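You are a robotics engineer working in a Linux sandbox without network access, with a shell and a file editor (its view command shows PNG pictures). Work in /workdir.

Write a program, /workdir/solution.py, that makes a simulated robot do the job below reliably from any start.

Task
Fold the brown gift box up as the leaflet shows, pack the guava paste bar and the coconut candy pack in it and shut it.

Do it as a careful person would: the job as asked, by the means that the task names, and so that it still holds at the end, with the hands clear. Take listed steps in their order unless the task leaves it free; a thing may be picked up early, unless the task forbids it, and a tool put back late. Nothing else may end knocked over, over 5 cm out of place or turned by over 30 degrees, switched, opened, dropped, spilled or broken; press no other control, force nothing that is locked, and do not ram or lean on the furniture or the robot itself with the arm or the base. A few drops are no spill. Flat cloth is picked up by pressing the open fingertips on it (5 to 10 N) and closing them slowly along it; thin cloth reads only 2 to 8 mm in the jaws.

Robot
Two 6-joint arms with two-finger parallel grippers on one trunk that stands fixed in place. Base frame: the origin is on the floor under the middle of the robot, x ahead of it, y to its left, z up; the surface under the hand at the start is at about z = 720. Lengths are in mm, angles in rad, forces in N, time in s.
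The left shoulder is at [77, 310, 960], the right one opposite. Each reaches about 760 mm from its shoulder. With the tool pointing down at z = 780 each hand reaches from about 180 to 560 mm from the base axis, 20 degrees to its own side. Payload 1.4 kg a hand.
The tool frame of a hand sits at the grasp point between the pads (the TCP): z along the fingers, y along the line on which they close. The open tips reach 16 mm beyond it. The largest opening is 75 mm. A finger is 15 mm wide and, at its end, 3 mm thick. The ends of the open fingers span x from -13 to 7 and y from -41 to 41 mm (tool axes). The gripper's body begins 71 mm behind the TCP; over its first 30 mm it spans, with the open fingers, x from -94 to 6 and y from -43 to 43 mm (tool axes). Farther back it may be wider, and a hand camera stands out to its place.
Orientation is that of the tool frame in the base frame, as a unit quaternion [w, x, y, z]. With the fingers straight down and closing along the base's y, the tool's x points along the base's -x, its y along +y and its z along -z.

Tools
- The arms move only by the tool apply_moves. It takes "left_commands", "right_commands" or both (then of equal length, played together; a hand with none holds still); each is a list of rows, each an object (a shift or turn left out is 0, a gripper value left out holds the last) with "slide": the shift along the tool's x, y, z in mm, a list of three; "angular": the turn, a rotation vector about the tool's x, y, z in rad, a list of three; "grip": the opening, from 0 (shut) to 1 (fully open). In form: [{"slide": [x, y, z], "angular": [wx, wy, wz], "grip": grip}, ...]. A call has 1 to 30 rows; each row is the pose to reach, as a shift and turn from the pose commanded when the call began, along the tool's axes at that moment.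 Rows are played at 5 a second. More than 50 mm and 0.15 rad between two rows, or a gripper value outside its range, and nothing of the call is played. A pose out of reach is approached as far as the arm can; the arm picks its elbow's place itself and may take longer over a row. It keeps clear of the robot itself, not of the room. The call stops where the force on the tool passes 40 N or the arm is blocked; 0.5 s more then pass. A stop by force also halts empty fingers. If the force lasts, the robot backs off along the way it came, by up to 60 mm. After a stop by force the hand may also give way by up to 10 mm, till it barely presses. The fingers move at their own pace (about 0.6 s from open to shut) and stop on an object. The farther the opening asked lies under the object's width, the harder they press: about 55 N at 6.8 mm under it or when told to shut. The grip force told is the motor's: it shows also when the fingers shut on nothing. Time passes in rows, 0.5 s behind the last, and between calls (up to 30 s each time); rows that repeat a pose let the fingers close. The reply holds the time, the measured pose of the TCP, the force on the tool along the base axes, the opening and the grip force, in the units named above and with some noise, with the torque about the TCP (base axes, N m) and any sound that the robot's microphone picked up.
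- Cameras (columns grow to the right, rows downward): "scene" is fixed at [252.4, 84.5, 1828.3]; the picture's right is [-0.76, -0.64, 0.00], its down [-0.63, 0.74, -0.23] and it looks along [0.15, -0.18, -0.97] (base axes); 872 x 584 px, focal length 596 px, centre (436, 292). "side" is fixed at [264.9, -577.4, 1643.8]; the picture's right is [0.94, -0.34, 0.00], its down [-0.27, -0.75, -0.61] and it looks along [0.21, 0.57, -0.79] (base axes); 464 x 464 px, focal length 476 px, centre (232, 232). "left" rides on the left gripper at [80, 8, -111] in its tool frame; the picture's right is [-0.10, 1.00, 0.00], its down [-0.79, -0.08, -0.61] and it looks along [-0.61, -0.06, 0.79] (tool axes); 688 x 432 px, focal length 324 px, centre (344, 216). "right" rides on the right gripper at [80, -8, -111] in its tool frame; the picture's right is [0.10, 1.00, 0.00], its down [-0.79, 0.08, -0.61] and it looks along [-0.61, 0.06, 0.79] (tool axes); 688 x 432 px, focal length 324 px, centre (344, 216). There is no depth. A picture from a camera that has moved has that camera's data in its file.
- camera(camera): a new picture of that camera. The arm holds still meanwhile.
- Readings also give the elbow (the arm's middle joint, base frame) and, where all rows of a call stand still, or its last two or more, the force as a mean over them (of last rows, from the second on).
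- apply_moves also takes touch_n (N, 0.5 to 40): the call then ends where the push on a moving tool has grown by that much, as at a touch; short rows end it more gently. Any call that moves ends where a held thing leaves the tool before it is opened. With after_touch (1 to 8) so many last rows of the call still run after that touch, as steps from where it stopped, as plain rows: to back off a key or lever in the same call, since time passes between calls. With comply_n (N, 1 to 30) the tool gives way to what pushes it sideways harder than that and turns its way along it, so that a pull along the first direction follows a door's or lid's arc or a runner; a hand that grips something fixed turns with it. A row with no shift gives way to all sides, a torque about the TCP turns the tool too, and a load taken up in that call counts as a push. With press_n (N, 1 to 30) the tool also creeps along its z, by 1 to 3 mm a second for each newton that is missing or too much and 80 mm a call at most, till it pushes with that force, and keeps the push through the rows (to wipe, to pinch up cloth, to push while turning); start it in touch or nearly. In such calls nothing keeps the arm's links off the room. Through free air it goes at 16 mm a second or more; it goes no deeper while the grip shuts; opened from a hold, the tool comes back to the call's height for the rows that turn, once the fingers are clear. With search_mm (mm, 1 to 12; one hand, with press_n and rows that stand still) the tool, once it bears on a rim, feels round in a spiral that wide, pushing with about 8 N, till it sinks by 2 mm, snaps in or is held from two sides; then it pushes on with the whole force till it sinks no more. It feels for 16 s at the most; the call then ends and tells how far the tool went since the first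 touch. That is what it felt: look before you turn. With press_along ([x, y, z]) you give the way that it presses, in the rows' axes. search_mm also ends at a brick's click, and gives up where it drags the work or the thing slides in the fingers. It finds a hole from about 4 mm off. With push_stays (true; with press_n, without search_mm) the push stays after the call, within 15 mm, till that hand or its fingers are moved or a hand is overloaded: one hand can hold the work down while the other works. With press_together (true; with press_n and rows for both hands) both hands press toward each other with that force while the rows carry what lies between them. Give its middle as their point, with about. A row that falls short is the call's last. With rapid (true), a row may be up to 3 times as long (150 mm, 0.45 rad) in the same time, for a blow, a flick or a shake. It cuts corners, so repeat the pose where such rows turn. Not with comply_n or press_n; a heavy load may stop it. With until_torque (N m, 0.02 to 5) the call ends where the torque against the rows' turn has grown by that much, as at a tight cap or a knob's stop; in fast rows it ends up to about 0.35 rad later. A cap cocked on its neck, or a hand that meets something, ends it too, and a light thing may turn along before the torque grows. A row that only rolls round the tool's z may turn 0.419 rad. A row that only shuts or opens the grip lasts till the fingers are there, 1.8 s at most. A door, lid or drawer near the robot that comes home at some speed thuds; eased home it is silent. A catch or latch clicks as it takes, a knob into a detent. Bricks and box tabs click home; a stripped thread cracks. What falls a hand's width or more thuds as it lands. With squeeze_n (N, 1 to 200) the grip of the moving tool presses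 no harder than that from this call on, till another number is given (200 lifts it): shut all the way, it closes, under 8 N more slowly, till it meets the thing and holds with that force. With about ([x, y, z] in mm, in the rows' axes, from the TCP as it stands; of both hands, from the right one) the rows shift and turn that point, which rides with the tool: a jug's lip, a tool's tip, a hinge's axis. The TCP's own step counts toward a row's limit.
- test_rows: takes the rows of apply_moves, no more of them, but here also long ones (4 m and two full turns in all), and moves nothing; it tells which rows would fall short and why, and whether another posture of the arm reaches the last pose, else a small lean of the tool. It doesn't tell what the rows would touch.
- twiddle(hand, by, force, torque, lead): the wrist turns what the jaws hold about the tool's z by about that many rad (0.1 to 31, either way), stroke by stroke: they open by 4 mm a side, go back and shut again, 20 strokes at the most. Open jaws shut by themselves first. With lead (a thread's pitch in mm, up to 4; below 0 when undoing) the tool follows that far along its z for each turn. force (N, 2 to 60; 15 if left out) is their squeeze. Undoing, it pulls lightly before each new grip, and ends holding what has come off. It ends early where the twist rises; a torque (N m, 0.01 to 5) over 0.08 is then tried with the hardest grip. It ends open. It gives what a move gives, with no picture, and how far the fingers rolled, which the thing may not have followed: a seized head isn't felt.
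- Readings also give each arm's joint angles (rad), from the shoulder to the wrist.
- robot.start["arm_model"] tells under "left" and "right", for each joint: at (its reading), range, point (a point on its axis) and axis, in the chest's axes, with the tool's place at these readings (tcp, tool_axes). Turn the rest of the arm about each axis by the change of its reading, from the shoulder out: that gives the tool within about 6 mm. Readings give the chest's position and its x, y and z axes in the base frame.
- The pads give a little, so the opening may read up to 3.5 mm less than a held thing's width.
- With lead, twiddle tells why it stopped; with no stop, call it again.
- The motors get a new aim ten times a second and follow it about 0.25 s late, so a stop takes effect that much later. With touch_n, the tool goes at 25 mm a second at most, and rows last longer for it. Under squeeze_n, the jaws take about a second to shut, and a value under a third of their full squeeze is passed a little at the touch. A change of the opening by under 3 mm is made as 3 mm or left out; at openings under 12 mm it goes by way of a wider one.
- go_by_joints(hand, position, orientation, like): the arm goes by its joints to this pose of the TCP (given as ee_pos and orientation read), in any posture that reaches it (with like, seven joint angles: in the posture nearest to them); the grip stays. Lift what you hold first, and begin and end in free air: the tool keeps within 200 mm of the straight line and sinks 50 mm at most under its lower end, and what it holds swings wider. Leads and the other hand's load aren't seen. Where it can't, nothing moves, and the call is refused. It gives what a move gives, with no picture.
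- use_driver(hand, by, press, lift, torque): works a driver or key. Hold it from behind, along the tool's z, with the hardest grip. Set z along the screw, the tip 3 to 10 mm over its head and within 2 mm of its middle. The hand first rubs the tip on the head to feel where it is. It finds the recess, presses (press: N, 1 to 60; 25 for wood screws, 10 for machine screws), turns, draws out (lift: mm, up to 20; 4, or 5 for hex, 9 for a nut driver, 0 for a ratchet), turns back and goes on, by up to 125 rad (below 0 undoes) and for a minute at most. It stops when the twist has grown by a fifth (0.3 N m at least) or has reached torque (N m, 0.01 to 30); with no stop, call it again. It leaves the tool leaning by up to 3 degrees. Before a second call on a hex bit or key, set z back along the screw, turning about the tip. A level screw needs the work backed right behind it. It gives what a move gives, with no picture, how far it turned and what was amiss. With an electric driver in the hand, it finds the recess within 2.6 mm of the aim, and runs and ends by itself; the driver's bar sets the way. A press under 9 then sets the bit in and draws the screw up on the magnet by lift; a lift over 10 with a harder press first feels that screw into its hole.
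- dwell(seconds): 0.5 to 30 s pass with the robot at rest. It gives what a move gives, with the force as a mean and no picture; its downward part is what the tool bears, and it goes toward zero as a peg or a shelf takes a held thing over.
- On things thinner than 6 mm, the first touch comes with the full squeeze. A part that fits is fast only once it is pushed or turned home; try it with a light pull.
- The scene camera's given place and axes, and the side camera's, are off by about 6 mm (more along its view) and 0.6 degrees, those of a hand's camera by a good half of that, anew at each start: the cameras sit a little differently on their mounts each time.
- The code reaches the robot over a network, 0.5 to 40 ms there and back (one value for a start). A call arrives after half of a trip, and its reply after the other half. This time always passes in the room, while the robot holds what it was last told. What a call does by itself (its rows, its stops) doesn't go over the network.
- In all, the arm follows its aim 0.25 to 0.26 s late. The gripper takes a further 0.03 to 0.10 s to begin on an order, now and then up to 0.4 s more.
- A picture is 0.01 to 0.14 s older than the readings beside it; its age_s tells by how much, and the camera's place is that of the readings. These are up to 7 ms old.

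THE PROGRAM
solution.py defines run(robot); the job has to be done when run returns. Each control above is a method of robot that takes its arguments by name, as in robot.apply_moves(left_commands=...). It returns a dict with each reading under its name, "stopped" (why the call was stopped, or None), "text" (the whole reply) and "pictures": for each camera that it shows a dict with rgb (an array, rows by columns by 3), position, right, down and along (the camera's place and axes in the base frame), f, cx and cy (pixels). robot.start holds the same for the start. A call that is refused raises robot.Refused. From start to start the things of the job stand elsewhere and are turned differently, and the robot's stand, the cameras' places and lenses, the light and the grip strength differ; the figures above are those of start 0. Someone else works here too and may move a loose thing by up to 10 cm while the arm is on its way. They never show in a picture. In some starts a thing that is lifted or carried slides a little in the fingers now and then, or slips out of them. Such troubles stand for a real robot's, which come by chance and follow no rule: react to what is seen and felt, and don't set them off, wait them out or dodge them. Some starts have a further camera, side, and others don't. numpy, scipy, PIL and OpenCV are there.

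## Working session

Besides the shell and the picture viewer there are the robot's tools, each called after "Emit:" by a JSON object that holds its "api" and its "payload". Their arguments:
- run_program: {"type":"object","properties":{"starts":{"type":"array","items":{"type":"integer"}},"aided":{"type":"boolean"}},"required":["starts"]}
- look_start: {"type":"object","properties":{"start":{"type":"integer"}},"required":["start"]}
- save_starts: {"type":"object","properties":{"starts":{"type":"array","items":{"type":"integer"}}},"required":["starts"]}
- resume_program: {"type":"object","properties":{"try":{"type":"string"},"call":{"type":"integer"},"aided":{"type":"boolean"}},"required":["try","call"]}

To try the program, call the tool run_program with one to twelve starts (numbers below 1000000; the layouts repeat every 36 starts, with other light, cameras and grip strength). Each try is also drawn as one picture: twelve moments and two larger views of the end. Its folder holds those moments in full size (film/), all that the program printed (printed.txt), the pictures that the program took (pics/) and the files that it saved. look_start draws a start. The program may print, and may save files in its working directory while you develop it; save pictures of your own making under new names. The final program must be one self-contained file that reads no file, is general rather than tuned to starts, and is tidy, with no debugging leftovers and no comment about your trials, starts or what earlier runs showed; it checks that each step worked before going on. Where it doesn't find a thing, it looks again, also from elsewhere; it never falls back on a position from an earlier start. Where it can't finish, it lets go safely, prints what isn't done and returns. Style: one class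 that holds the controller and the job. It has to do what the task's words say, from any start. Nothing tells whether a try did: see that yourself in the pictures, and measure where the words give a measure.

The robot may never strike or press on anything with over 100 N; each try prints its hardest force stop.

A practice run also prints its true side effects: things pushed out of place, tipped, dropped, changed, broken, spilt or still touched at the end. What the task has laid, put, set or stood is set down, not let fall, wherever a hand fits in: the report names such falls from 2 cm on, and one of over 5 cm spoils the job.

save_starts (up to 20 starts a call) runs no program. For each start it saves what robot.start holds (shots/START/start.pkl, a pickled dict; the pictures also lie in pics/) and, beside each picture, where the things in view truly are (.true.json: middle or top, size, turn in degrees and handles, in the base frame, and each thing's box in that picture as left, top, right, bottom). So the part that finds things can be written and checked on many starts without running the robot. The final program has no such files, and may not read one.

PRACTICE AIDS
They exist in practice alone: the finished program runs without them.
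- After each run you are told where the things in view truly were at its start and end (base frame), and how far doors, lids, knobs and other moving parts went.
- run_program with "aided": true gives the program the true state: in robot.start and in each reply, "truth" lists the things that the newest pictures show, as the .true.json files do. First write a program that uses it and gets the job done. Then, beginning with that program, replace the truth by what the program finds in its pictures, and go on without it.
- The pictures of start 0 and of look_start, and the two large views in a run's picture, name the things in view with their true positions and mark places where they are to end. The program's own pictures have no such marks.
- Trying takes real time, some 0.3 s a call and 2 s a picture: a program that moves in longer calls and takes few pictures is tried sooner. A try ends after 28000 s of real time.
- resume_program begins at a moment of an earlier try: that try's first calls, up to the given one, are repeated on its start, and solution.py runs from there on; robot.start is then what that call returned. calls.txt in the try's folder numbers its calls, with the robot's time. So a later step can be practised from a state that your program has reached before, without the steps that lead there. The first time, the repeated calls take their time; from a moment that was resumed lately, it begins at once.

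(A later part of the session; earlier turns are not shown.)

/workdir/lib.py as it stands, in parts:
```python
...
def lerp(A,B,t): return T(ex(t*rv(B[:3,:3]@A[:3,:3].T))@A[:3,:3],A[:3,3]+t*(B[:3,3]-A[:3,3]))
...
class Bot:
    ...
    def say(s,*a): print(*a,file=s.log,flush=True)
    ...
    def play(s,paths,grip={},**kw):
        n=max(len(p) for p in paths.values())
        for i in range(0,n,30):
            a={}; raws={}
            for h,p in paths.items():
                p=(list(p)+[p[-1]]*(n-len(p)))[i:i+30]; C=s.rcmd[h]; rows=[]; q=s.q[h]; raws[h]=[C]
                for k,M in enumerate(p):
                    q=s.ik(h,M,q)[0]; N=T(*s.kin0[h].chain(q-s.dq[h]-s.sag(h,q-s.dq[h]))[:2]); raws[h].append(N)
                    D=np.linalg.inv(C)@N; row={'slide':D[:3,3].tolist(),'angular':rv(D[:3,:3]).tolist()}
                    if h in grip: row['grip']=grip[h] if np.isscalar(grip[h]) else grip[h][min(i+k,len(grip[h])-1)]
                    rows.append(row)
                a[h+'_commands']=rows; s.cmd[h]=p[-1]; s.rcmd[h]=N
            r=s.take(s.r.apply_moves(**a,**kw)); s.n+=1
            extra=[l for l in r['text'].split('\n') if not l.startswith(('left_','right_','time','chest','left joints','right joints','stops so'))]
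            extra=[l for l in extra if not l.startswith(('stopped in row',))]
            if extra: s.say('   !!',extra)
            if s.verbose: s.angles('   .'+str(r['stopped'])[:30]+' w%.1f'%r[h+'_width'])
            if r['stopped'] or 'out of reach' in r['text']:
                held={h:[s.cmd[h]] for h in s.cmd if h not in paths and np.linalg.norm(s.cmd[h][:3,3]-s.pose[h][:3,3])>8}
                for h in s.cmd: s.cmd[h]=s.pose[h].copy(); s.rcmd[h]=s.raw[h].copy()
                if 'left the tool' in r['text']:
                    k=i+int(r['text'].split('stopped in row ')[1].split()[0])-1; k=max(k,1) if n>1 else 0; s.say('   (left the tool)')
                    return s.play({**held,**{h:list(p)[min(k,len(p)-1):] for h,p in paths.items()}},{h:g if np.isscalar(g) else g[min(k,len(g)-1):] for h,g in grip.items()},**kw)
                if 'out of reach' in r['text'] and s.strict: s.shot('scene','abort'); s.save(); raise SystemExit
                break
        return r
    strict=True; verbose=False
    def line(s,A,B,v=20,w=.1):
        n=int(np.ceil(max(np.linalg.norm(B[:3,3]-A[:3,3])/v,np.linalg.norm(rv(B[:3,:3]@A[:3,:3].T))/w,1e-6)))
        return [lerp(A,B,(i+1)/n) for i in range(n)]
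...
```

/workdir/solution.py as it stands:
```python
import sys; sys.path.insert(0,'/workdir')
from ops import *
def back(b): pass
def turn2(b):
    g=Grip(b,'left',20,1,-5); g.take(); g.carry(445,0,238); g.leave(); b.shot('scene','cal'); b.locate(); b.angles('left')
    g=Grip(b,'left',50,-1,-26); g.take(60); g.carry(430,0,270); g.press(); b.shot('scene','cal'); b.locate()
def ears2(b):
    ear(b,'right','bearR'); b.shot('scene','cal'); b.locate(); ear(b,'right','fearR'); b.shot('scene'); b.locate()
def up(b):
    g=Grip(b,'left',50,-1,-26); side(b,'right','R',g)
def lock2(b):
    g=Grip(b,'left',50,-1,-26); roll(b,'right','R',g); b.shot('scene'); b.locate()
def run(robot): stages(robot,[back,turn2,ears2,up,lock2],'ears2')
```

```bash
cd /workdir; cat box.py kin.py geo.py dry.py fake.py util.py show.py tips.py; cat runs/049_start15/log.txt | tail -40
```

```text
import numpy as np, cv2
from lib import T, rot, ex, rv
def _panels():
    P={'floor':(None,None,None,[(-88,-51.5),(88,-51.5),(88,51.5),(-88,51.5)]),
       'front':('floor',(0,-51.5),(0,-1),[(-85,-51.5),(-85,-114),(85,-114),(85,-51.5)]),
       'back':('floor',(0,51.5),(0,1),[(85,51.5),(85,114.5),(-85,114.5),(-85,51.5)]),
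       'lid':('back',(0,114.5),(0,1),[(76.5,114.5),(76.5,213.5),(-76.5,213.5),(-76.5,114.5)]),
       'tuck':('lid',(0,213.5),(0,1),[(72.5,213.5),(72.5,252),(69,263),(62,269.5),(54,271.5),(-54,271.5),(-62,269.5),(-69,263),(-72.5,252),(-72.5,213.5)])}
    side={'outer':('floor',88,[(88,-52.7),(151,-52.7),(151,52.7),(88,52.7)]),
          'top':('outer',151,[(151,-48.5),(158,-48.5),(158,48.5),(151,48.5)]),
          'inner':('top',158,[(158,-48.3),(217.5,-45.3),(217.5,45.3),(158,48.3)]),
          'fear':('front',85,[(85,-111.7),(106,-110.7),(131.5,-96),(131.5,-58),(128,-54.5),(85,-54.5)]),
          'bear':('back',85,[(85,54.5),(128,54.5),(131.5,58),(131.5,96),(106,110.7),(85,111.7)]),
          'wing':('lid',76.5,[(76.5,116.7),(90,120.5),(104,129.7),(117.7,143.3),(130,159.5),(130,188),(76.5,206.7)])}
    for n,(par,x,poly) in side.items():
        for s,t in((1,'R'),(-1,'L')):
            P[n+t]=(par+t if par in side else par,(s*x,0),(s,0),[(s*a,b) for a,b in poly][::s])
    return {n:(a,b,c,np.array(d,float)) for n,(a,b,c,d) in P.items()}
PAN=_panels(); NAMES=list(PAN)
TR={'front wall':'front','back wall':'back','lid':'lid','tuck flap':'tuck'}
for w,t in(('left','L'),('right','R')):
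    TR.update({w+' outer wall':'outer'+t,w+' wall top':'top'+t,w+' inner wall':'inner'+t,w+' front ear':'fear'+t,w+' back ear':'bear'+t,w+' lid wing':'wing'+t})
def boxT(x,y,yaw,z=721.5): return T(rot((0,0,1),np.radians(yaw)),(x,y,z))
def frames(B,ang):
    F={}
    for n,(par,piv,out,_) in PAN.items():
        if par is None: F[n]=B; continue
        R=rot((out[1],-out[0],0),np.radians(ang.get(n,0))); p=np.r_[piv,0.]
        F[n]=F[par]@T(R,p-R@p)
    return F
def at(M,p): return np.asarray(p,float)@M[:3,:3].T+M[:3,3]
def camT(p): return T(np.c_[p['right'],p['down'],p['along']],p['position'])
def project(p,C,P):
    d=(P-C[:3,3])@C[:3,:3]; z=np.maximum(d[...,2],5)
    return np.stack([p['cx']-.5+p['f']*d[...,0]/z,p['cy']-.5+p['f']*d[...,1]/z],-1)
def draw(p,C,B,ang,col=(0,255,0),im=None):
    im=p['rgb'].copy() if im is None else im
    for n,M in frames(B,ang).items():
        poly=PAN[n][3]; P=at(M,np.c_[poly,np.full(len(poly),1.5)])
        if ((P-C[:3,3])@C[:3,2]).min()>15: cv2.polylines(im,[np.round(project(p,C,P)*8).astype(np.int32)],True,col,1,cv2.LINE_AA,3)
    return im
def outline(step=4):
    P=[];N=[]
    for n,(_,_,_,poly) in PAN.items():
        for a,b in zip(poly,np.roll(poly,-1,0)):
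            L=np.linalg.norm(b-a); t=(b-a)/L; nr=np.array([t[1],-t[0]]); k=max(1,int(L/step))
            for i in range(k):
                p=a+(i+.5)/k*(b-a); o=p+5*nr
                if any(cv2.pointPolygonTest(q[3].astype(np.float32),tuple(o),True)>-1 for q in PAN.values()): continue
                if abs(p[0])<12 and p[1]<-100 or abs(p[1])<11 and abs(p[0])>200: continue
                P.append(np.r_[p,1.5]);N.append(np.r_[nr,0])
    return np.array(P),np.array(N)
OP,ON=outline()
def sample(im,uv): return cv2.remap(im,uv[...,0].astype(np.float32),uv[...,1].astype(np.float32),cv2.INTER_LINEAR,borderValue=np.nan)
def fitflat(p,C,B,ranges=(40,30,20,12,8,5,3,3)):
    rgb=cv2.GaussianBlur(p['rgb'].astype(np.float32),(0,0),.8)
    g=(rgb[...,0]-rgb[...,2])/(rgb.sum(-1)+30)*3
    P=at(B,OP); N=ON@B[:3,:3].T; C=C.copy()
    for r in ranges:
        uv=project(p,C,P); tn=project(p,C,P+np.cross([0,0,1],N))-uv; tn/=np.linalg.norm(tn,axis=1)[:,None]+1e-9
        nr=np.c_[tn[:,1],-tn[:,0]]; nr*=np.sign(((project(p,C,P+N)-uv)*nr).sum(1))[:,None]
        s=np.arange(-r-3,r+3.1,.5); prof=sample(g,uv[:,None]+s[:,None]*nr[:,None])
        ins=prof[:,:-8]; out=prof[:,8:]; resp=np.nan_to_num(np.where((ins>.25)&(out<-.12),prof[:,2:-6]-prof[:,6:-2],0))
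        k=resp.argmax(1); i=np.arange(len(k)); ok=(resp[i,k]>.2)&((P-C[:3,3])@C[:3,2]>30)
        w=np.maximum(resp-.6*resp[i,k][:,None],0)*(np.abs(np.arange(resp.shape[1])-k[:,None])<5)
        e=(w*s[4:-4]).sum(1)/(w.sum(1)+1e-9)
        Jm=[]
        for j in range(6):
            d=np.zeros(6); d[j]=1; Jm.append(((project(p,C@T(ex(d[3:]/200),d[:3]),P)-uv)*nr).sum(1))
        Jm=np.array(Jm).T[ok]; e=e[ok]; d=np.zeros(6)
        for it in range(8):
            w=1/(1+((e-Jm@d)/(r/6+.2))**2)
            d=np.linalg.solve(Jm.T@(w[:,None]*Jm)+np.eye(6)*(r/10)**2,Jm.T@(w*e))
        C=C@T(ex(d[3:]/200),d[:3])
    res=e-Jm@d
    return C,ok.sum(),np.median(np.abs(res)),np.sqrt(np.diag(np.linalg.inv(Jm.T@Jm+1e-3*np.eye(6))))
import numpy as np
from scipy.spatial.transform import Rotation as Rot
def rot(axis,a):
    x,y,z=axis; K=np.array([[0,-z,y],[z,0,-x],[-y,x,0]])
    return np.eye(3)+np.sin(a)*K+(1-np.cos(a))*K@K
def Rq(q): return Rot.from_quat([q[1],q[2],q[3],q[0]]).as_matrix()
J=[0,1,3,4,5,6]
class Kin:
    def __init__(s,m,chest=(0,0,960)):
        s.at=np.array(m['at'])[J]; s.pt=np.array(m['point'])[J]+chest
        s.ax=np.array(m['axis'])[J]; s.ax/=np.linalg.norm(s.ax,axis=1)[:,None]
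        s.rng=np.array(m['range'])[J]; s.tcp=np.array(m['tcp'])+chest
        s.R=Rot.from_matrix(np.array(m['tool_axes']).T).as_matrix()
    def chain(s,q):
        R=np.eye(3); t=np.zeros(3); P=[];A=[]
        for i in range(6):
            P.append(R@s.pt[i]+t); A.append(R@s.ax[i])
            r=rot(s.ax[i],q[i]-s.at[i]); t=t+R@(s.pt[i]-r@s.pt[i]); R=R@r
        return R@s.R,R@s.tcp+t,np.array(P),np.array(A)
    def ik(s,R,p,q):
        q=np.array(q,float)
        for it in range(40):
            Rc,pc,P,A=s.chain(q)
            e=np.r_[p-pc,200*Rot.from_matrix(R@Rc.T).as_rotvec()]
            if np.abs(e).max()<.05: return q,True
            Jm=np.vstack([np.cross(A,pc-P).T,200*A.T])
            d=np.linalg.solve(Jm.T@Jm+25*np.eye(6),Jm.T@e)
            q+=d*min(1,.4/np.abs(d).max())
        return q,False
from util import *; from lib import *; from box import *; from reach import solve,K
from scipy.spatial import cKDTree
def seg(a,b,r,n=None):
    a,b=np.array(a,float),np.array(b,float); n=n or int(np.linalg.norm(b-a)/(r*.6))+2
    return np.c_[np.linspace(a,b,n),np.full(n,r)]
def hand_pts(w):
    S=[]
    for s in(1,-1):
        for z in np.arange(16,-57,-4.):
            d=16-z; th=np.interp(d,[0,25,66,72],[3,6,19,19]); x0=np.interp(d,[0,37,50,62,72],[-8,-41,-56,-80,-88])
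            for x in np.linspace(x0,5,int((5-x0)/5)+2):
                for y in(0,th): S.append((x,s*(w/2+y),z,0))
    for x in np.linspace(-86,-2,8):
        for y in np.linspace(-35,35,7):
            for z in(-63,-78): S.append((x,y,z,8))
    return np.vstack([S,seg((-44,0,-100),(-44,0,-170),31),seg((-60,0,-166),(-90,0,-166),31),seg((-15,0,-120),(80,0,-120),12),[(83,0,-119,22)]])
HP={w:hand_pts(w) for w in(0,20,50,75)}
def arm_pts(h,q,w=75):
    R,p,P,A=K[h].chain(q); H=HP[min(HP,key=lambda k:abs(k-w))].copy(); H[:,:3]=H[:,:3]@R.T+p
    j6=p+R@[-84,0,-166]
    return np.vstack([H,seg(P[3],j6,32),seg(P[3]-A[3]*25,P[3]+A[3]*25,33),seg(P[2],P[3],36),seg(P[1],P[2],42)])
def gap(a,b):
    d=np.linalg.norm(a[:,None,:3]-b[None,:,:3],axis=2)-a[:,3,None]-b[None,:,3]; return d.min()
def panel_gap(a,B,ang):
    out={}
    for n,M in frames(B,ang).items():
        p=at(np.linalg.inv(M),a[:,:3]); poly=PAN[n][3]; e=np.roll(poly,-1,0)-poly; nr=np.c_[e[:,1],-e[:,0]]/np.linalg.norm(e,axis=1)[:,None]
        d2=np.maximum((np.einsum('pkj,kj->pk',p[:,None,:2]-poly,nr)).max(1),0)
        out[n]=(np.hypot(d2,p[:,2])-1.5-a[:,3]).min()
    return out
def check(B,ang={},tag='',**hands):
    pts={}; s=tag
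    for h,(M,w) in hands.items():
        m,q=solve(h,M)
        if q is None: print(tag,h,'unreachable'); return
        pts[h]=a=arm_pts(h,q,w); wx=K[h].chain(q)[2][3]
        g=panel_gap(a,B,ang)
        s+=f' | {h} lim {m:.2f} j5 {wx.round(0)} low {(a[a[:,3]>0,2]-a[a[:,3]>0,3]).min()-720:.0f} near '+','.join(f'{n}:{v:.0f}' for n,v in g.items() if v<8 and (n in ang or v<-2))
    if len(pts)==2: s+=f' | gap {gap(*pts.values()):.0f}'
    print(s); return pts
def view(pts,B,ang,eyes=((-500,-300,450),(0,-650,250),(650,0,250))):
    ims=[]
    for e in eyes:
        c=at(B,(0,0,60)); e=at(B,e); z=unit(c-e); x=unit(np.cross(z,[0,0,1])); C=T(np.c_[x,np.cross(z,x),z],e); p=dict(f=700,cx=300,cy=260,rgb=np.full((420,600,3),255,np.uint8))
        items=[]
        for n,M in frames(B,ang).items():
            P=at(M,np.c_[PAN[n][3],np.zeros(len(PAN[n][3]))]); items.append((np.linalg.norm(P.mean(0)-e)+(300 if P[:,2].max()<725 else 0),'p',project(p,C,P),None))
        for h,a in pts.items():
            for s in a:
                d=(s[:3]-e)@z
                if d>100: items.append((d,h,project(p,C,s[:3]),max(1.5,s[3])*700/d))
        im=p['rgb']
        for d,k,uv,r in sorted(items,key=lambda t:-t[0]):
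            if k=='p': cv2.fillPoly(im,[uv.astype(np.int32)],(210,170,120)); cv2.polylines(im,[uv.astype(np.int32)],True,(90,60,20))
            else: g=int(np.clip(200-(d-450)*.5,40,230)); cv2.circle(im,tuple(uv.astype(int)),int(r),(g,g//2,g//2) if k=='left' else (g//2,g//2,g),-1)
        ims.append(im)
    return ims
"""kinematic dry run of solution.py from its checkpoint: catches crashes, joint limits, the body limit and hand-hand gaps"""
import sys,os,re; sys.path.insert(0,'/workdir')
import ops,lib,util,geo
from ops import *
KEEP={'back':70}
def play(s,paths,grip={},**kw):
    n=max(len(p) for p in paths.values()); s.n+=1; bad=[]
    for h,p in paths.items():
        A=s.cmd[h]; worst=(999,)
        for k,M in enumerate(p):
            q,ok=s.ik(h,M,s.q[h]); s.q[h]=q; r=q-s.dq[h]; m=np.minimum(r-LIM[0],LIM[1]-r); P=at(M,BULK[:,:3])
            if not ok or m.min()<.04: bad.append(f'{h} joint {m.argmin()+1} {m.min():.2f}')
            if (P[:,0]-BULK[:,3]).min()<175: bad.append(f'{h} body {(P[:,0]-BULK[:,3]).min():.0f}')
            if np.linalg.norm(M[:3,3]-A[:3,3])>49 or np.linalg.norm(rv(A[:3,:3].T@M[:3,:3]))>.148: bad.append('step')
            A=M
            if k%2==0:
                a=geo.arm_pts(h,q,min(s.w.get(h,75),75)); a=a[np.linalg.norm(a[:,:3]-at(M,(0,0,15)),axis=1)>62][::2]
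                G=geo.panel_gap(a,s.B@T(np.eye(3),(0,0,1.5)),{n:v if v is not None else KEEP.get(n,0) for n,v in s.ang.items()})
                G={n:v for n,v in G.items() if s.ang.get(n,0) is not None and not(n[:3] in('top','inn') and s.ang.get('outer'+n[-1],0) is None)}; G['table']=(a[:,2]-a[:,3]).min()-720; n=min(G,key=G.get)
                if G[n]<5: bad.append(f'{h} near {n} {G[n]:.0f}')
        s.cmd[h]=s.pose[h]=p[-1]
    g=geo.gap(*[geo.arm_pts(h,s.q[h],min(s.w.get(h,75),75))[::3] for h in('left','right')])
    if g<12: bad.append(f'gap {g:.0f}')
    if bad: print('call',s.n,[f.name+':'+str(f.lineno) for f in __import__('traceback').extract_stack()[3:-1]][-4:],bad[0],'..',bad[-1],len(bad))
    return s.last
Bot.play=play; Bot.look=lambda s,h:0; Bot.shot=lambda s,*a:0; Bot.dwell=lambda s,t:0; Bot.mark=lambda s,n:print('mark',n); Bot.save=lambda s:0
Bot.locate=lambda s:0
_r=Bot.restore
def restore(s,n): _r(s,n); s.pose=dict(s.cmd)
Bot.restore=restore
class R: start=util.start(15)
os.chdir('/workdir/v'); import runpy; runpy.run_path('/workdir/solution.py')['run'](R)
from ops import *
import util
class R:
    start=util.start(15)
def bot():
    import os; os.chdir('/workdir/v'); b=Bot(R); b.ang={}; return b
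class Dry:
    """stands in for the robot: poses follow the commands, truth stays"""
    def __init__(s,ck):
        s.c=pickle.load(open(f'/workdir/ck/{ck}.pkl','rb')); s.start=util.start(15)
import json,glob,pickle,numpy as np,cv2
from PIL import Image
def start(s): return pickle.load(open(f'/workdir/shots/{s}/start.pkl','rb'))
def truth(s):
    things={}
    for f in glob.glob(f'/workdir/shots/{s}/pics/*.true.json'):
        for t in json.load(open(f))['things']: things.setdefault(t['name'],t)
    return things
def proj(p,P):
    d=np.asarray(P,float)-p['position']
    z=d@p['along']
    return np.stack([p['cx']+p['f']*(d@p['right'])/z,p['cy']+p['f']*(d@p['down'])/z],-1)
def rect(p,c,yaw,z,xr,yr,k):
    xs=np.arange(xr[0],xr[1],1/k); ys=np.arange(yr[1],yr[0],-1/k)
    X,Y=np.meshgrid(xs,ys); a=np.radians(yaw)
    P=np.stack([c[0]+X*np.cos(a)-Y*np.sin(a),c[1]+X*np.sin(a)+Y*np.cos(a),0*X+z],-1)
    uv=proj(p,P).astype(np.float32)
    return cv2.remap(p['rgb'],uv[...,0]-.5,uv[...,1]-.5,cv2.INTER_CUBIC)
def sheet(ims,cols,name,w=None):
    ims=[Image.fromarray(np.ascontiguousarray(i)) for i in ims]
    if w: ims=[i.resize((w,int(i.height*w/i.width)),Image.LANCZOS) for i in ims]
    W=max(i.width for i in ims);H=max(i.height for i in ims)
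    S=Image.new('RGB',(cols*W,-(-len(ims)//cols)*H))
    for k,i in enumerate(ims): S.paste(i,(k%cols*W,k//cols*H))
    S.save('/workdir/v/'+name+'.png')
def data(n): return pickle.load(open(glob.glob(f'/workdir/runs/{n:03d}_*/data.pkl')[0],'rb'))
import sys; from util import *
d=sorted(glob.glob('/workdir/runs/*'))[-1]
print(d); print(open(d+'/log.txt').read())
try:
    D=pickle.load(open(d+'/data.pkl','rb')); ims=[]
    for x in [x for x in D if x["tag"]!="cal"]:
        im=x['pic']['rgb'].copy()
        if x['cam'] in('left','right'): im=np.ascontiguousarray(im[::-1,::-1])
        cv2.putText(im,f"{x['n']} {x['tag']}",(5,20),0,.7,(255,255,0),2); ims.append(cv2.resize(im,(int(im.shape[1]*330/im.shape[0]),330),interpolation=cv2.INTER_AREA))
    sheet(ims,3,'a')
except Exception as e: print(e)
from util import *; from lib import *; from box import *
from scipy.optimize import minimize
def nominal(h):
    s=1 if h=='left' else -1
    z=unit([-.607,-.06*s,.792]); x=unit([-.099*s,.995,0]); x=unit(x-z*(x@z)); return T(np.c_[x,np.cross(z,x),z],(80,8*s,-111))
def sil(sh,w=75):
    xf,zt,t0,b,xb,sl=sh; L=22; segs=[]
    for s in(1,-1):
        V=np.array([[xf,t0+b*L,zt-L],[xf,t0,zt],[xf,0,zt],[xb,0,zt],[xb-sl*12,0,zt-12]])*[1,s,1]+[0,s*w/2,0]
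        for a,c,n in zip(V,V[1:],(14,3,8,8)):
            t=np.linspace(.12,.88,n)[:,None] if n>3 else np.array([[.3],[.5],[.7]]*2); segs.append(np.c_[a+t*(c-a),np.tile(unit(c-a)*s,(len(t),1))])
    S=np.vstack(segs); return S[:,:3],S[:,3:]
def score(p,G,C,sh,d):
    P,Tn=sil(sh); P=P[None]+np.atleast_2d(d)[:,None]
    uv=project(p,C,P); t=project(p,C,P+Tn)-uv; t/=np.linalg.norm(t,axis=-1,keepdims=True)
    g=sample(G[0],uv)*t[...,1,None]-sample(G[1],uv)*t[...,0,None]
    return np.sqrt(np.linalg.norm(g,axis=-1)+1e-3).mean(-1)
def grads(p,sg=1.):
    im=cv2.GaussianBlur(np.log(p['rgb'].astype(np.float32)+20),(0,0),sg); return np.gradient(im,axis=1),np.gradient(im,axis=0)
def fit(p,C,sh):
    r=np.arange(-9,9.1,.75); D=np.stack(np.meshgrid(r,r,np.arange(-9,9.1,1.5)),-1).reshape(-1,3)@C[:3,:3].T
    d=D[score(p,grads(p,1.3),C,sh,D).argmax()]; G=grads(p,.8)
    o=minimize(lambda d:-score(p,G,C,sh,d)[0],d,method='Nelder-Mead',options=dict(initial_simplex=d+np.r_[[[0,0,0]],np.eye(3)*.6],xatol=.02)); return o.x,-o.fun,G
if __name__=='__main__':
    np.set_printoptions(precision=2)
    pics=[]
    for s in range(36):
        S=start(s)
        for h in('left','right'): pics.append((S['pictures'][h],nominal(h),np.linalg.inv(T(Rq(S[h+'_orientation']),S[h+'_ee_pos']))@camT(S['pictures'][h])))
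    for k in(0,1):
        M=np.array([x[2] for x in pics[k::2]]); print(M.mean(0).round(4).tolist(),M[:,:3,3].std(0))
    sh=np.array([5,16,2.,.14,-8,.9])
    for it in range(3):
        F=[fit(p,C,sh) for p,C,_ in pics]; d=np.array([f[0] for f in F]); q=np.array([f[1] for f in F])
        print(sh,'mean',d.mean(0),np.median(d,0),'sd',d.std(0),q.mean(),q.min())
        m=d.mean(0); sh[[0,4]]+=m[0]; sh[1]+=m[2]; d[:,[0,2]]-=m[[0,2]]
        o=minimize(lambda x:-sum(score(p,f[2],C,x,dd)[0] for (p,C,_),f,dd in zip(pics,F,d)),sh,method='Powell',options=dict(xtol=.01,ftol=1e-4)); sh=o.x
    ims=[]
    for (p,C,_),dd in list(zip(pics,d))[:12]:
        k=3; im=cv2.resize(p['rgb'],None,fx=k,fy=k,interpolation=cv2.INTER_CUBIC); uv=project(p,C,sil(sh)[0]+dd)
        for u in uv: cv2.circle(im,tuple(np.round((u+.5)*k-.5).astype(int)),0,(0,255,0),-1)
        for i in(16,52):
            u=((uv[i]+.5)*k).astype(int); ims.append(im[u[1]-30:u[1]+130,u[0]-95:u[0]+95][::-1,::-1])
    sheet(ims,8,'b'); print(sh, d[30:32])
lifted #103 box [432.0, -1.0, 737.0] -89.0 17 {'bearL': -9.4, 'fearR': 88.6, 'bearR': 83.9, 'front': 70.9, 'back': 73.6, 'tuck': 17.5}
under #104 right pt [192.2 -22.7  18.7] off aim [ 4.2  2.3 -2.8] push [-1.9  0.3 -0.3] w 0.0
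      #104 box [431.0, 3.0, 737.0] -89.0 17 {'outerR': 5.5, 'topR': 2.9, 'innerR': 2.5, 'bearL': -9.2, 'fearR': 88.5, 'bearR': 83.8, 'front': 71.6, 'back': 73.6, 'tuck': 17.5}
down #105 box [431.0, 4.0, 722.0] -88.0 0 {'outerR': 10.6, 'topR': 6.1, 'innerR': 5.5, 'bearL': -9.2, 'fearR': 88.5, 'bearR': 83.8, 'front': 77.1, 'back': 73.9, 'tuck': 17.5}
pre #107 box [431.0, 4.0, 722.0] -88.0 0 {'outerR': 17.5, 'bearL': -9.2, 'fearR': 88.5, 'bearR': 83.8, 'front': 76.9, 'back': 73.9, 'tuck': 17.5}
upright #111 right pt [77.2 63.  29.5] off aim [ 1.2  5.1 -4.2] push [ 0.5 -0.9  0.6] w 0.0
      #111 box [431.0, 4.0, 722.0] -88.0 0 {'outerR': 16.7, 'bearL': -9.2, 'fearR': 88.5, 'bearR': 83.8, 'front': 89.0, 'back': 91.5, 'tuck': 17.5}
rel #112 box [431.0, 4.0, 721.0] -88.0 0 {'outerR': 16.7, 'bearL': -9.2, 'fearR': 88.5, 'bearR': 83.8, 'front': 88.7, 'back': 85.6, 'tuck': 17.5}
88 #115 right pt [102.  -14.   80.2] off aim [1.4 1.  0.8] push [-1.6  0.8 -0.1] w 60.0
      #115 box [431.0, 4.0, 721.0] -88.0 0 {'outerR': 87.5, 'topR': 5.5, 'innerR': 4.4, 'bearL': -9.2, 'fearR': 89.2, 'bearR': 89.0, 'front': 88.8, 'back': 84.4, 'tuck': 17.5}
== mark up call 115
front #116 box [431.0, 4.0, 722.0] -88.0 0 {'outerR': 87.5, 'topR': 5.5, 'innerR': 4.4, 'bearL': -9.2, 'fearR': 88.7, 'bearR': 89.0, 'front': 77.1, 'back': 84.4, 'tuck': 17.5}
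55 #119 right pt [ 79.4 -14.   69.8] off aim [2.1 1.  0.8] push [-2.3  0.5 -2.2] w 61.0
      #119 box [431.0, 4.0, 721.0] -88.0 0 {'outerR': 90.9, 'topR': 36.4, 'innerR': 12.5, 'bearL': -9.2, 'fearR': 92.7, 'bearR': 96.7, 'front': 76.9, 'back': 84.3, 'tuck': 17.5}
100 #122 right pt [ 69.1 -13.6  57.4] off aim [-1.2  1.4  3.1] push [-0.9  0.5 -2.3] w 50.8
      #122 box [431.0, 4.0, 722.0] -88.0 0 {'outerR': 90.6, 'topR': 69.1, 'innerR': 21.0, 'bearL': -9.2, 'fearR': 96.5, 'bearR': 93.2, 'front': 76.9, 'back': 84.2, 'tuck': 17.5}
130 #124 right pt [ 69.5 -12.5  51.2] off aim [-2.8  2.5  7.4] push [-1.7  2.3 -6.3] w 38.0
      #124 box [431.0, 4.0, 721.0] -88.0 0 {'outerR': 90.5, 'topR': 72.9, 'innerR': 40.2, 'bearL': -9.2, 'fearR': 98.6, 'bearR': 91.8, 'front': 76.9, 'back': 84.1, 'tuck': 17.5}
160 #126 right pt [ 77.2 -10.6  41.3] off aim [-1.4  4.4  5.6] push [-0.7  1.1 -4.9] w 20.5
      #126 box [431.0, 4.0, 721.0] -88.0 0 {'outerR': 89.6, 'topR': 63.9, 'innerR': 92.9, 'bearL': -9.2, 'fearR': 91.1, 'bearR': 89.4, 'front': 76.8, 'back': 84.0, 'tuck': 17.5}
   (left the tool)
```

View /workdir/start0/pics/000_scene.png

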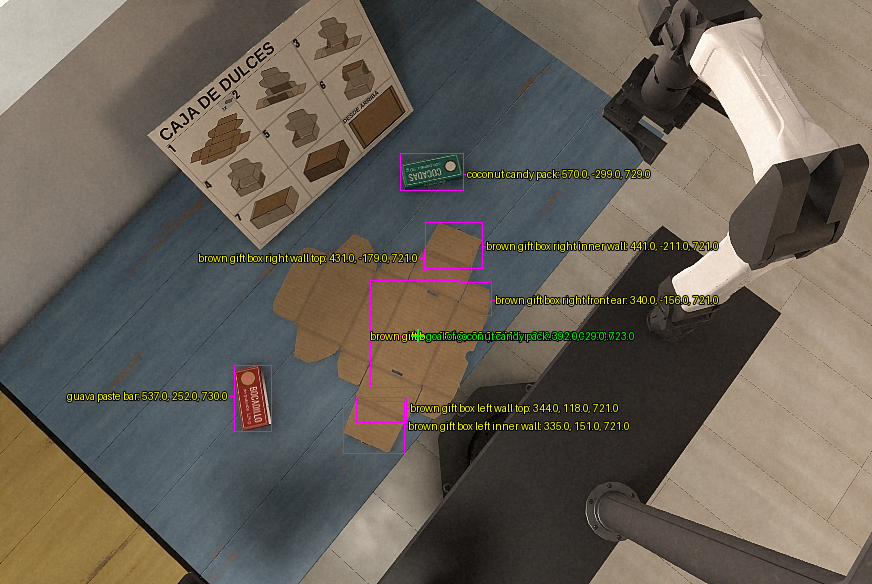

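```bash
cd /workdir; python3 - <<'E'
s=open('lib.py').read()
old=s[s.index("                held={h:[s.cmd[h]]"):s.index("                if 'out of reach' in r['text'] and s.strict")]
new='''                held={h:[s.cmd[h]] for h in s.cmd if h not in paths and np.linalg.norm(s.cmd[h][:3,3]-s.pose[h][:3,3])>8}
                for h in s.cmd: s.cmd[h]=s.pose[h].copy(); s.rcmd[h]=s.raw[h].copy()
                if 'left the tool' in r['text']:
                    k=i+int(r['text'].split('stopped in row ')[1].split()[0])-1; k=max(k,1) if n>1 else 0; s.say('   (left the tool)')
                    rest={**held,**{h:list(p)[min(k,len(p)-1):] for h,p in paths.items()}}
                    m=max(len(s.line(s.cmd[h],p[0],40,.12)) for h,p in rest.items())
                    rest={h:[lerp(s.cmd[h],p[0],(j+1)/m) for j in range(m-1)]+p for h,p in rest.items()}
                    return s.play(rest,{h:g if np.isscalar(g) else [g[min(k,len(g)-1)]]*(m-1)+list(g[min(k,len(g)-1):]) for h,g in grip.items()},**kw)
'''
open('lib.py','w').write(s.replace(old,new))
s=open('solution.py').read()
open('solution.py','w').write(s.replace("'ears2')","'049/up')"))
E
python3 dry.py
```

```text
call 132 ['lock2:12', 'roll:186', 'keys:126'] right near front 4 .. right near fearR -0 3
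call 133 ['lock2:12', 'roll:186', 'keys:126'] right near front -1 .. right near front 1 3
call 134 ['lock2:12', 'roll:186', 'keys:126'] right near front 1 .. right near front 3 3
call 135 ['lock2:12', 'roll:186', 'keys:126'] right near front 1 .. right near front -5 3
call 136 ['lock2:12', 'roll:188', 'keys:126'] right near front -5 .. right near front -5 2
call 137 ['lock2:12', 'roll:188', 'keys:126'] right near front -5 .. right near front -5 2
call 138 ['lock2:12', 'roll:188', 'keys:126'] right near fearR 1 .. right near fearR 1 1
mark lock2
```

Emit:
{"api": "resume_program", "payload": {"try": "049_start15", "call": 115, "aided": true}}

```text
start 15: the program ran to its end; ended at 296 s after 26 calls; force stops 0; side effects: sweets box front is still touched; picture: runs/050_start15/film.png
truly, at the start (base frame, mm): brown gift box middle [361.0, -76.0, 721.0], turned -96.0 degrees; guava paste bar middle [310.0, 324.0, 730.0], turned -55.0 degrees; brown gift box inside top [365.0, -77.0, 723.0], turned -96.0 degrees; coconut candy pack middle [317.0, -425.0, 729.0], turned -29.0 degrees; brown gift box left wall top middle [378.0, 78.0, 721.0], turned to -0.0 degrees (shut 90.0, open 0.0); brown gift box left front ear middle [292.0, 40.0, 721.0], turned to -0.0 degrees (shut 90.0, open 0.0); brown gift box left inner wall middle [382.0, 111.0, 721.0], turned to -0.0 degrees (shut 90.0, open 0.0); brown gift box left outer wall middle [374.0, 43.0, 721.0], turned to -0.0 degrees (shut 90.0, open 0.0); brown gift box right outer wall middle [347.0, -195.0, 721.0], turned to -0.0 degrees (shut 90.0, open 0.0); brown gift box right wall top middle [343.0, -230.0, 721.0], turned to -0.0 degrees (shut 90.0, open 0.0); brown gift box right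 inner wall middle [340.0, -264.0, 721.0], turned to -0.0 degrees (shut 90.0, open 0.0); brown gift box left back ear middle [454.0, 22.0, 721.0], turned to 0.0 degrees (shut 90.0, open 0.0); brown gift box right front ear middle [268.0, -174.0, 721.0], turned to -0.0 degrees (shut 90.0, open 0.0); brown gift box right back ear middle [430.0, -192.0, 721.0], turned to 0.0 degrees (shut 90.0, open 0.0); brown gift box front wall middle [279.0, -67.0, 721.0], turned to 0.0 degrees (shut 90.0, open 0.0); brown gift box back wall middle [443.0, -85.0, 721.0], turned to -0.0 degrees (shut 90.0, open 0.0)
truly, at the end (base frame, mm): brown gift box middle [437.0, 3.0, 722.0], turned -90.0 degrees; guava paste bar middle [310.0, 324.0, 730.0], turned -55.0 degrees; brown gift box inside top [441.0, 3.0, 723.0], turned -90.0 degrees; coconut candy pack middle [317.0, -425.0, 729.0], turned -29.0 degrees; brown gift box left front ear middle [384.0, 110.0, 752.0], turned to 0.0 degrees (shut 90.0, open 0.0); brown gift box front wall middle [384.0, 2.0, 753.0], turned to 87.5 degrees (shut 90.0, open 0.0); brown gift box right inner wall middle [437.0, -96.0, 789.0], turned to 68.8 degrees (shut 90.0, open 0.0); brown gift box right front ear middle [407.0, -83.0, 753.0], turned to 88.6 degrees (shut 90.0, open 0.0); brown gift box right wall top middle [437.0, -125.0, 774.0], turned to 38.3 degrees (shut 90.0, open 0.0); brown gift box left outer wall middle [437.0, 123.0, 722.0], turned to 0.2 degrees (shut 90.0, open 0.0); brown gift box right outer wall middle [437.0, -106.0, 746.0], turned to 51.5 degrees (shut 90.0, open 0.0); brown gift box right lid wing middle [501.0, -98.0, 834.0], turned to 0.1 degrees (shut 90.0, open 0.0); brown gift box right back ear middle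 [470.0, -85.0, 754.0], turned to 83.9 degrees (shut 90.0, open 0.0); brown gift box left wall top middle [437.0, 157.0, 722.0], turned to -0.0 degrees (shut 90.0, open 0.0); brown gift box left back ear middle [496.0, 110.0, 751.0], turned to -9.2 degrees (shut 90.0, open 0.0); brown gift box back wall middle [492.0, 3.0, 753.0], turned to 83.6 degrees (shut 90.0, open 0.0)
truly, parts that move: brown gift box left wall top turns from 90 (shut) to 0 (open) degrees: -0 at the start, -0 to -0 on the way, -0 at the end; brown gift box left front ear turns from 90 (shut) to 0 (open) degrees: -0 at the start, -0 to -0 on the way, 0 at the end; brown gift box left inner wall turns from 90 (shut) to 0 (open) degrees: -0 at the start, -0 to -0 on the way, -0 at the end; brown gift box left outer wall turns from 90 (shut) to 0 (open) degrees: -0 at the start, -0 to 0.2 on the way, 0.2 at the end; brown gift box right outer wall turns from 90 (shut) to 0 (open) degrees: -0 at the start, -0 to 91 on the way, 51.5 at the end; brown gift box right wall top turns from 90 (shut) to 0 (open) degrees: -0 at the start, -0 to 74.4 on the way, 38.3 at the end; brown gift box right inner wall turns from 90 (shut) to 0 (open) degrees: -0 at the start, -0 to 118.7 on the way, 68.8 at the end; brown gift box left back ear turns from 90 (shut) to 0 (open) degrees: 0 at the start, -10.4 to 0 on the way, -9.2 at the end
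```

```bash
cd /workdir; python3 show.py
```

```text
/workdir/runs/050_start15
front #116 box [431.0, 4.0, 722.0] -88.0 0 {'outerR': 87.5, 'topR': 5.5, 'innerR': 4.4, 'bearL': -9.2, 'fearR': 88.7, 'bearR': 89.0, 'front': 77.4, 'back': 84.4, 'tuck': 17.5}
55 #119 right pt [ 79.4 -14.8  69.3] off aim [2.1 0.2 0.3] push [-2.5  0.7 -1.8] w 61.0
      #119 box [431.0, 4.0, 721.0] -88.0 0 {'outerR': 90.9, 'topR': 37.1, 'innerR': 12.7, 'bearL': -9.2, 'fearR': 92.8, 'bearR': 96.9, 'front': 77.3, 'back': 84.3, 'tuck': 17.5}
100 #122 right pt [ 69.4 -14.   57.2] off aim [-0.9  1.   2.8] push [-1.2  1.1 -3. ] w 50.8
      #122 box [431.0, 4.0, 721.0] -88.0 0 {'outerR': 90.6, 'topR': 69.1, 'innerR': 21.4, 'bearL': -9.2, 'fearR': 96.2, 'bearR': 93.2, 'front': 77.2, 'back': 84.1, 'tuck': 17.5}
130 #124 right pt [ 70.  -12.3  51. ] off aim [-2.3  2.7  7.1] push [-1.7  2.1 -6.3] w 38.0
      #124 box [431.0, 4.0, 721.0] -88.0 0 {'outerR': 90.5, 'topR': 73.6, 'innerR': 40.0, 'bearL': -9.2, 'fearR': 98.3, 'bearR': 91.5, 'front': 77.2, 'back': 84.1, 'tuck': 17.5}
160 #126 right pt [ 76.5 -10.7  43.8] off aim [-2.1  4.3  8.2] push [-1.   2.2 -7.6] w 22.5
      #126 box [431.0, 4.0, 721.0] -88.0 0 {'outerR': 90.1, 'topR': 64.6, 'innerR': 87.3, 'bearL': -9.2, 'fearR': 93.2, 'bearR': 89.7, 'front': 77.2, 'back': 84.0, 'tuck': 17.5}
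172 #127 right pt [ 79.9 -10.5  42.1] off aim [-2.2  4.5  8.6] push [-0.7  2.3 -7.9] w 14.0
      #127 box [431.0, 4.0, 721.0] -88.0 0 {'outerR': 89.9, 'topR': 63.6, 'innerR': 104.1, 'bearL': -9.2, 'fearR': 91.1, 'bearR': 89.5, 'front': 77.2, 'back': 84.0, 'tuck': 17.5}
squeeze #128 right pt [ 81.2 -10.2  42.2] off aim [-3.3  4.8  7.7] push [-0.4  0.8 -3.5] w 11.5
      #128 box [431.0, 4.0, 722.0] -88.0 0 {'outerR': 89.7, 'topR': 61.3, 'innerR': 111.5, 'bearL': -9.2, 'fearR': 89.6, 'bearR': 89.4, 'front': 77.6, 'back': 84.0, 'tuck': 17.5}
front #129 box [437.0, 3.0, 721.0] -90.0 0 {'outerR': 90.3, 'topR': 60.5, 'innerR': 118.7, 'bearL': -9.2, 'fearR': 89.9, 'bearR': 89.9, 'front': 79.1, 'back': 84.0, 'tuck': 17.5}
F6 #130 right pt [82.6 -7.8 40.8] off aim [-1.9  7.2  6.3] push [-0.4 -0.  -8. ] w 9.0
      #130 box [437.0, 3.0, 721.0] -90.0 0 {'outerR': 90.3, 'topR': 61.7, 'innerR': 117.9, 'bearL': -9.2, 'fearR': 89.9, 'bearR': 89.9, 'front': 87.0, 'back': 83.9, 'tuck': 17.5}
F9 #131 right pt [82.6 -8.3 40.3] off aim [-1.9  6.7  5.8] push [ -0.5   0.2 -11. ] w 9.0
      #131 box [437.0, 3.0, 721.0] -90.0 0 {'outerR': 90.3, 'topR': 62.1, 'innerR': 117.5, 'bearL': -9.2, 'fearR': 89.8, 'bearR': 89.9, 'front': 87.1, 'back': 83.9, 'tuck': 17.5}
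F12 #132 right pt [82.4 -9.3 38.7] off aim [-2.1  5.7  4.2] push [ -0.3  -0.1 -13.1] w 9.0
      #132 box [437.0, 3.0, 721.0] -90.0 0 {'outerR': 90.3, 'topR': 63.4, 'innerR': 116.3, 'bearL': -9.2, 'fearR': 89.8, 'bearR': 89.8, 'front': 87.2, 'back': 83.9, 'tuck': 17.5}
F15 #133 right pt [84.3 -9.7 35.3] off aim [-0.2  5.3  0.8] push [ -0.   -0.9 -14. ] w 9.2
      #133 box [437.0, 3.0, 721.0] -90.0 0 {'outerR': 90.2, 'topR': 64.4, 'innerR': 115.4, 'bearL': -9.2, 'fearR': 89.7, 'bearR': 89.7, 'front': 87.2, 'back': 83.9, 'tuck': 17.5}
F18 #134 right pt [ 82.6 -11.4  31.6] off aim [-1.9  3.6 -2.9] push [  0.5  -1.8 -14.6] w 9.2
      #134 box [437.0, 3.0, 721.0] -90.0 0 {'outerR': 90.1, 'topR': 65.4, 'innerR': 114.4, 'bearL': -9.2, 'fearR': 89.6, 'bearR': 89.7, 'front': 87.3, 'back': 83.9, 'tuck': 17.5}
F21 #135 right pt [ 83.1 -12.4  27. ] off aim [-1.4  2.6 -7.5] push [  0.8  -2.6 -15.1] w 9.0
      #135 box [437.0, 3.0, 721.0] -90.0 0 {'outerR': 90.1, 'topR': 66.5, 'innerR': 113.4, 'bearL': -9.2, 'fearR': 89.6, 'bearR': 89.6, 'front': 87.3, 'back': 83.9, 'tuck': 17.5}
wait #136 right pt [ 83.1 -12.5  26.8] off aim [-1.4  2.5 -7.7] push [  0.8  -2.6 -15. ] w 9.0
      #136 box [437.0, 3.0, 721.0] -90.0 0 {'outerR': 90.1, 'topR': 67.3, 'innerR': 112.7, 'bearL': -9.2, 'fearR': 89.6, 'bearR': 89.6, 'front': 87.4, 'back': 83.9, 'tuck': 17.5}
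open #138 box [437.0, 3.0, 721.0] -90.0 0 {'outerR': 88.3, 'topR': 58.3, 'innerR': 99.4, 'bearL': -9.2, 'fearR': 89.3, 'bearR': 89.1, 'front': 87.4, 'back': 83.9, 'tuck': 17.5}
out #139 box [437.0, 3.0, 722.0] -90.0 0 {'outerR': 51.5, 'topR': 38.3, 'innerR': 68.8, 'bearL': -9.2, 'fearR': 88.6, 'bearR': 83.9, 'front': 87.5, 'back': 83.6, 'tuck': 17.5}
== mark lock2 call 141
```

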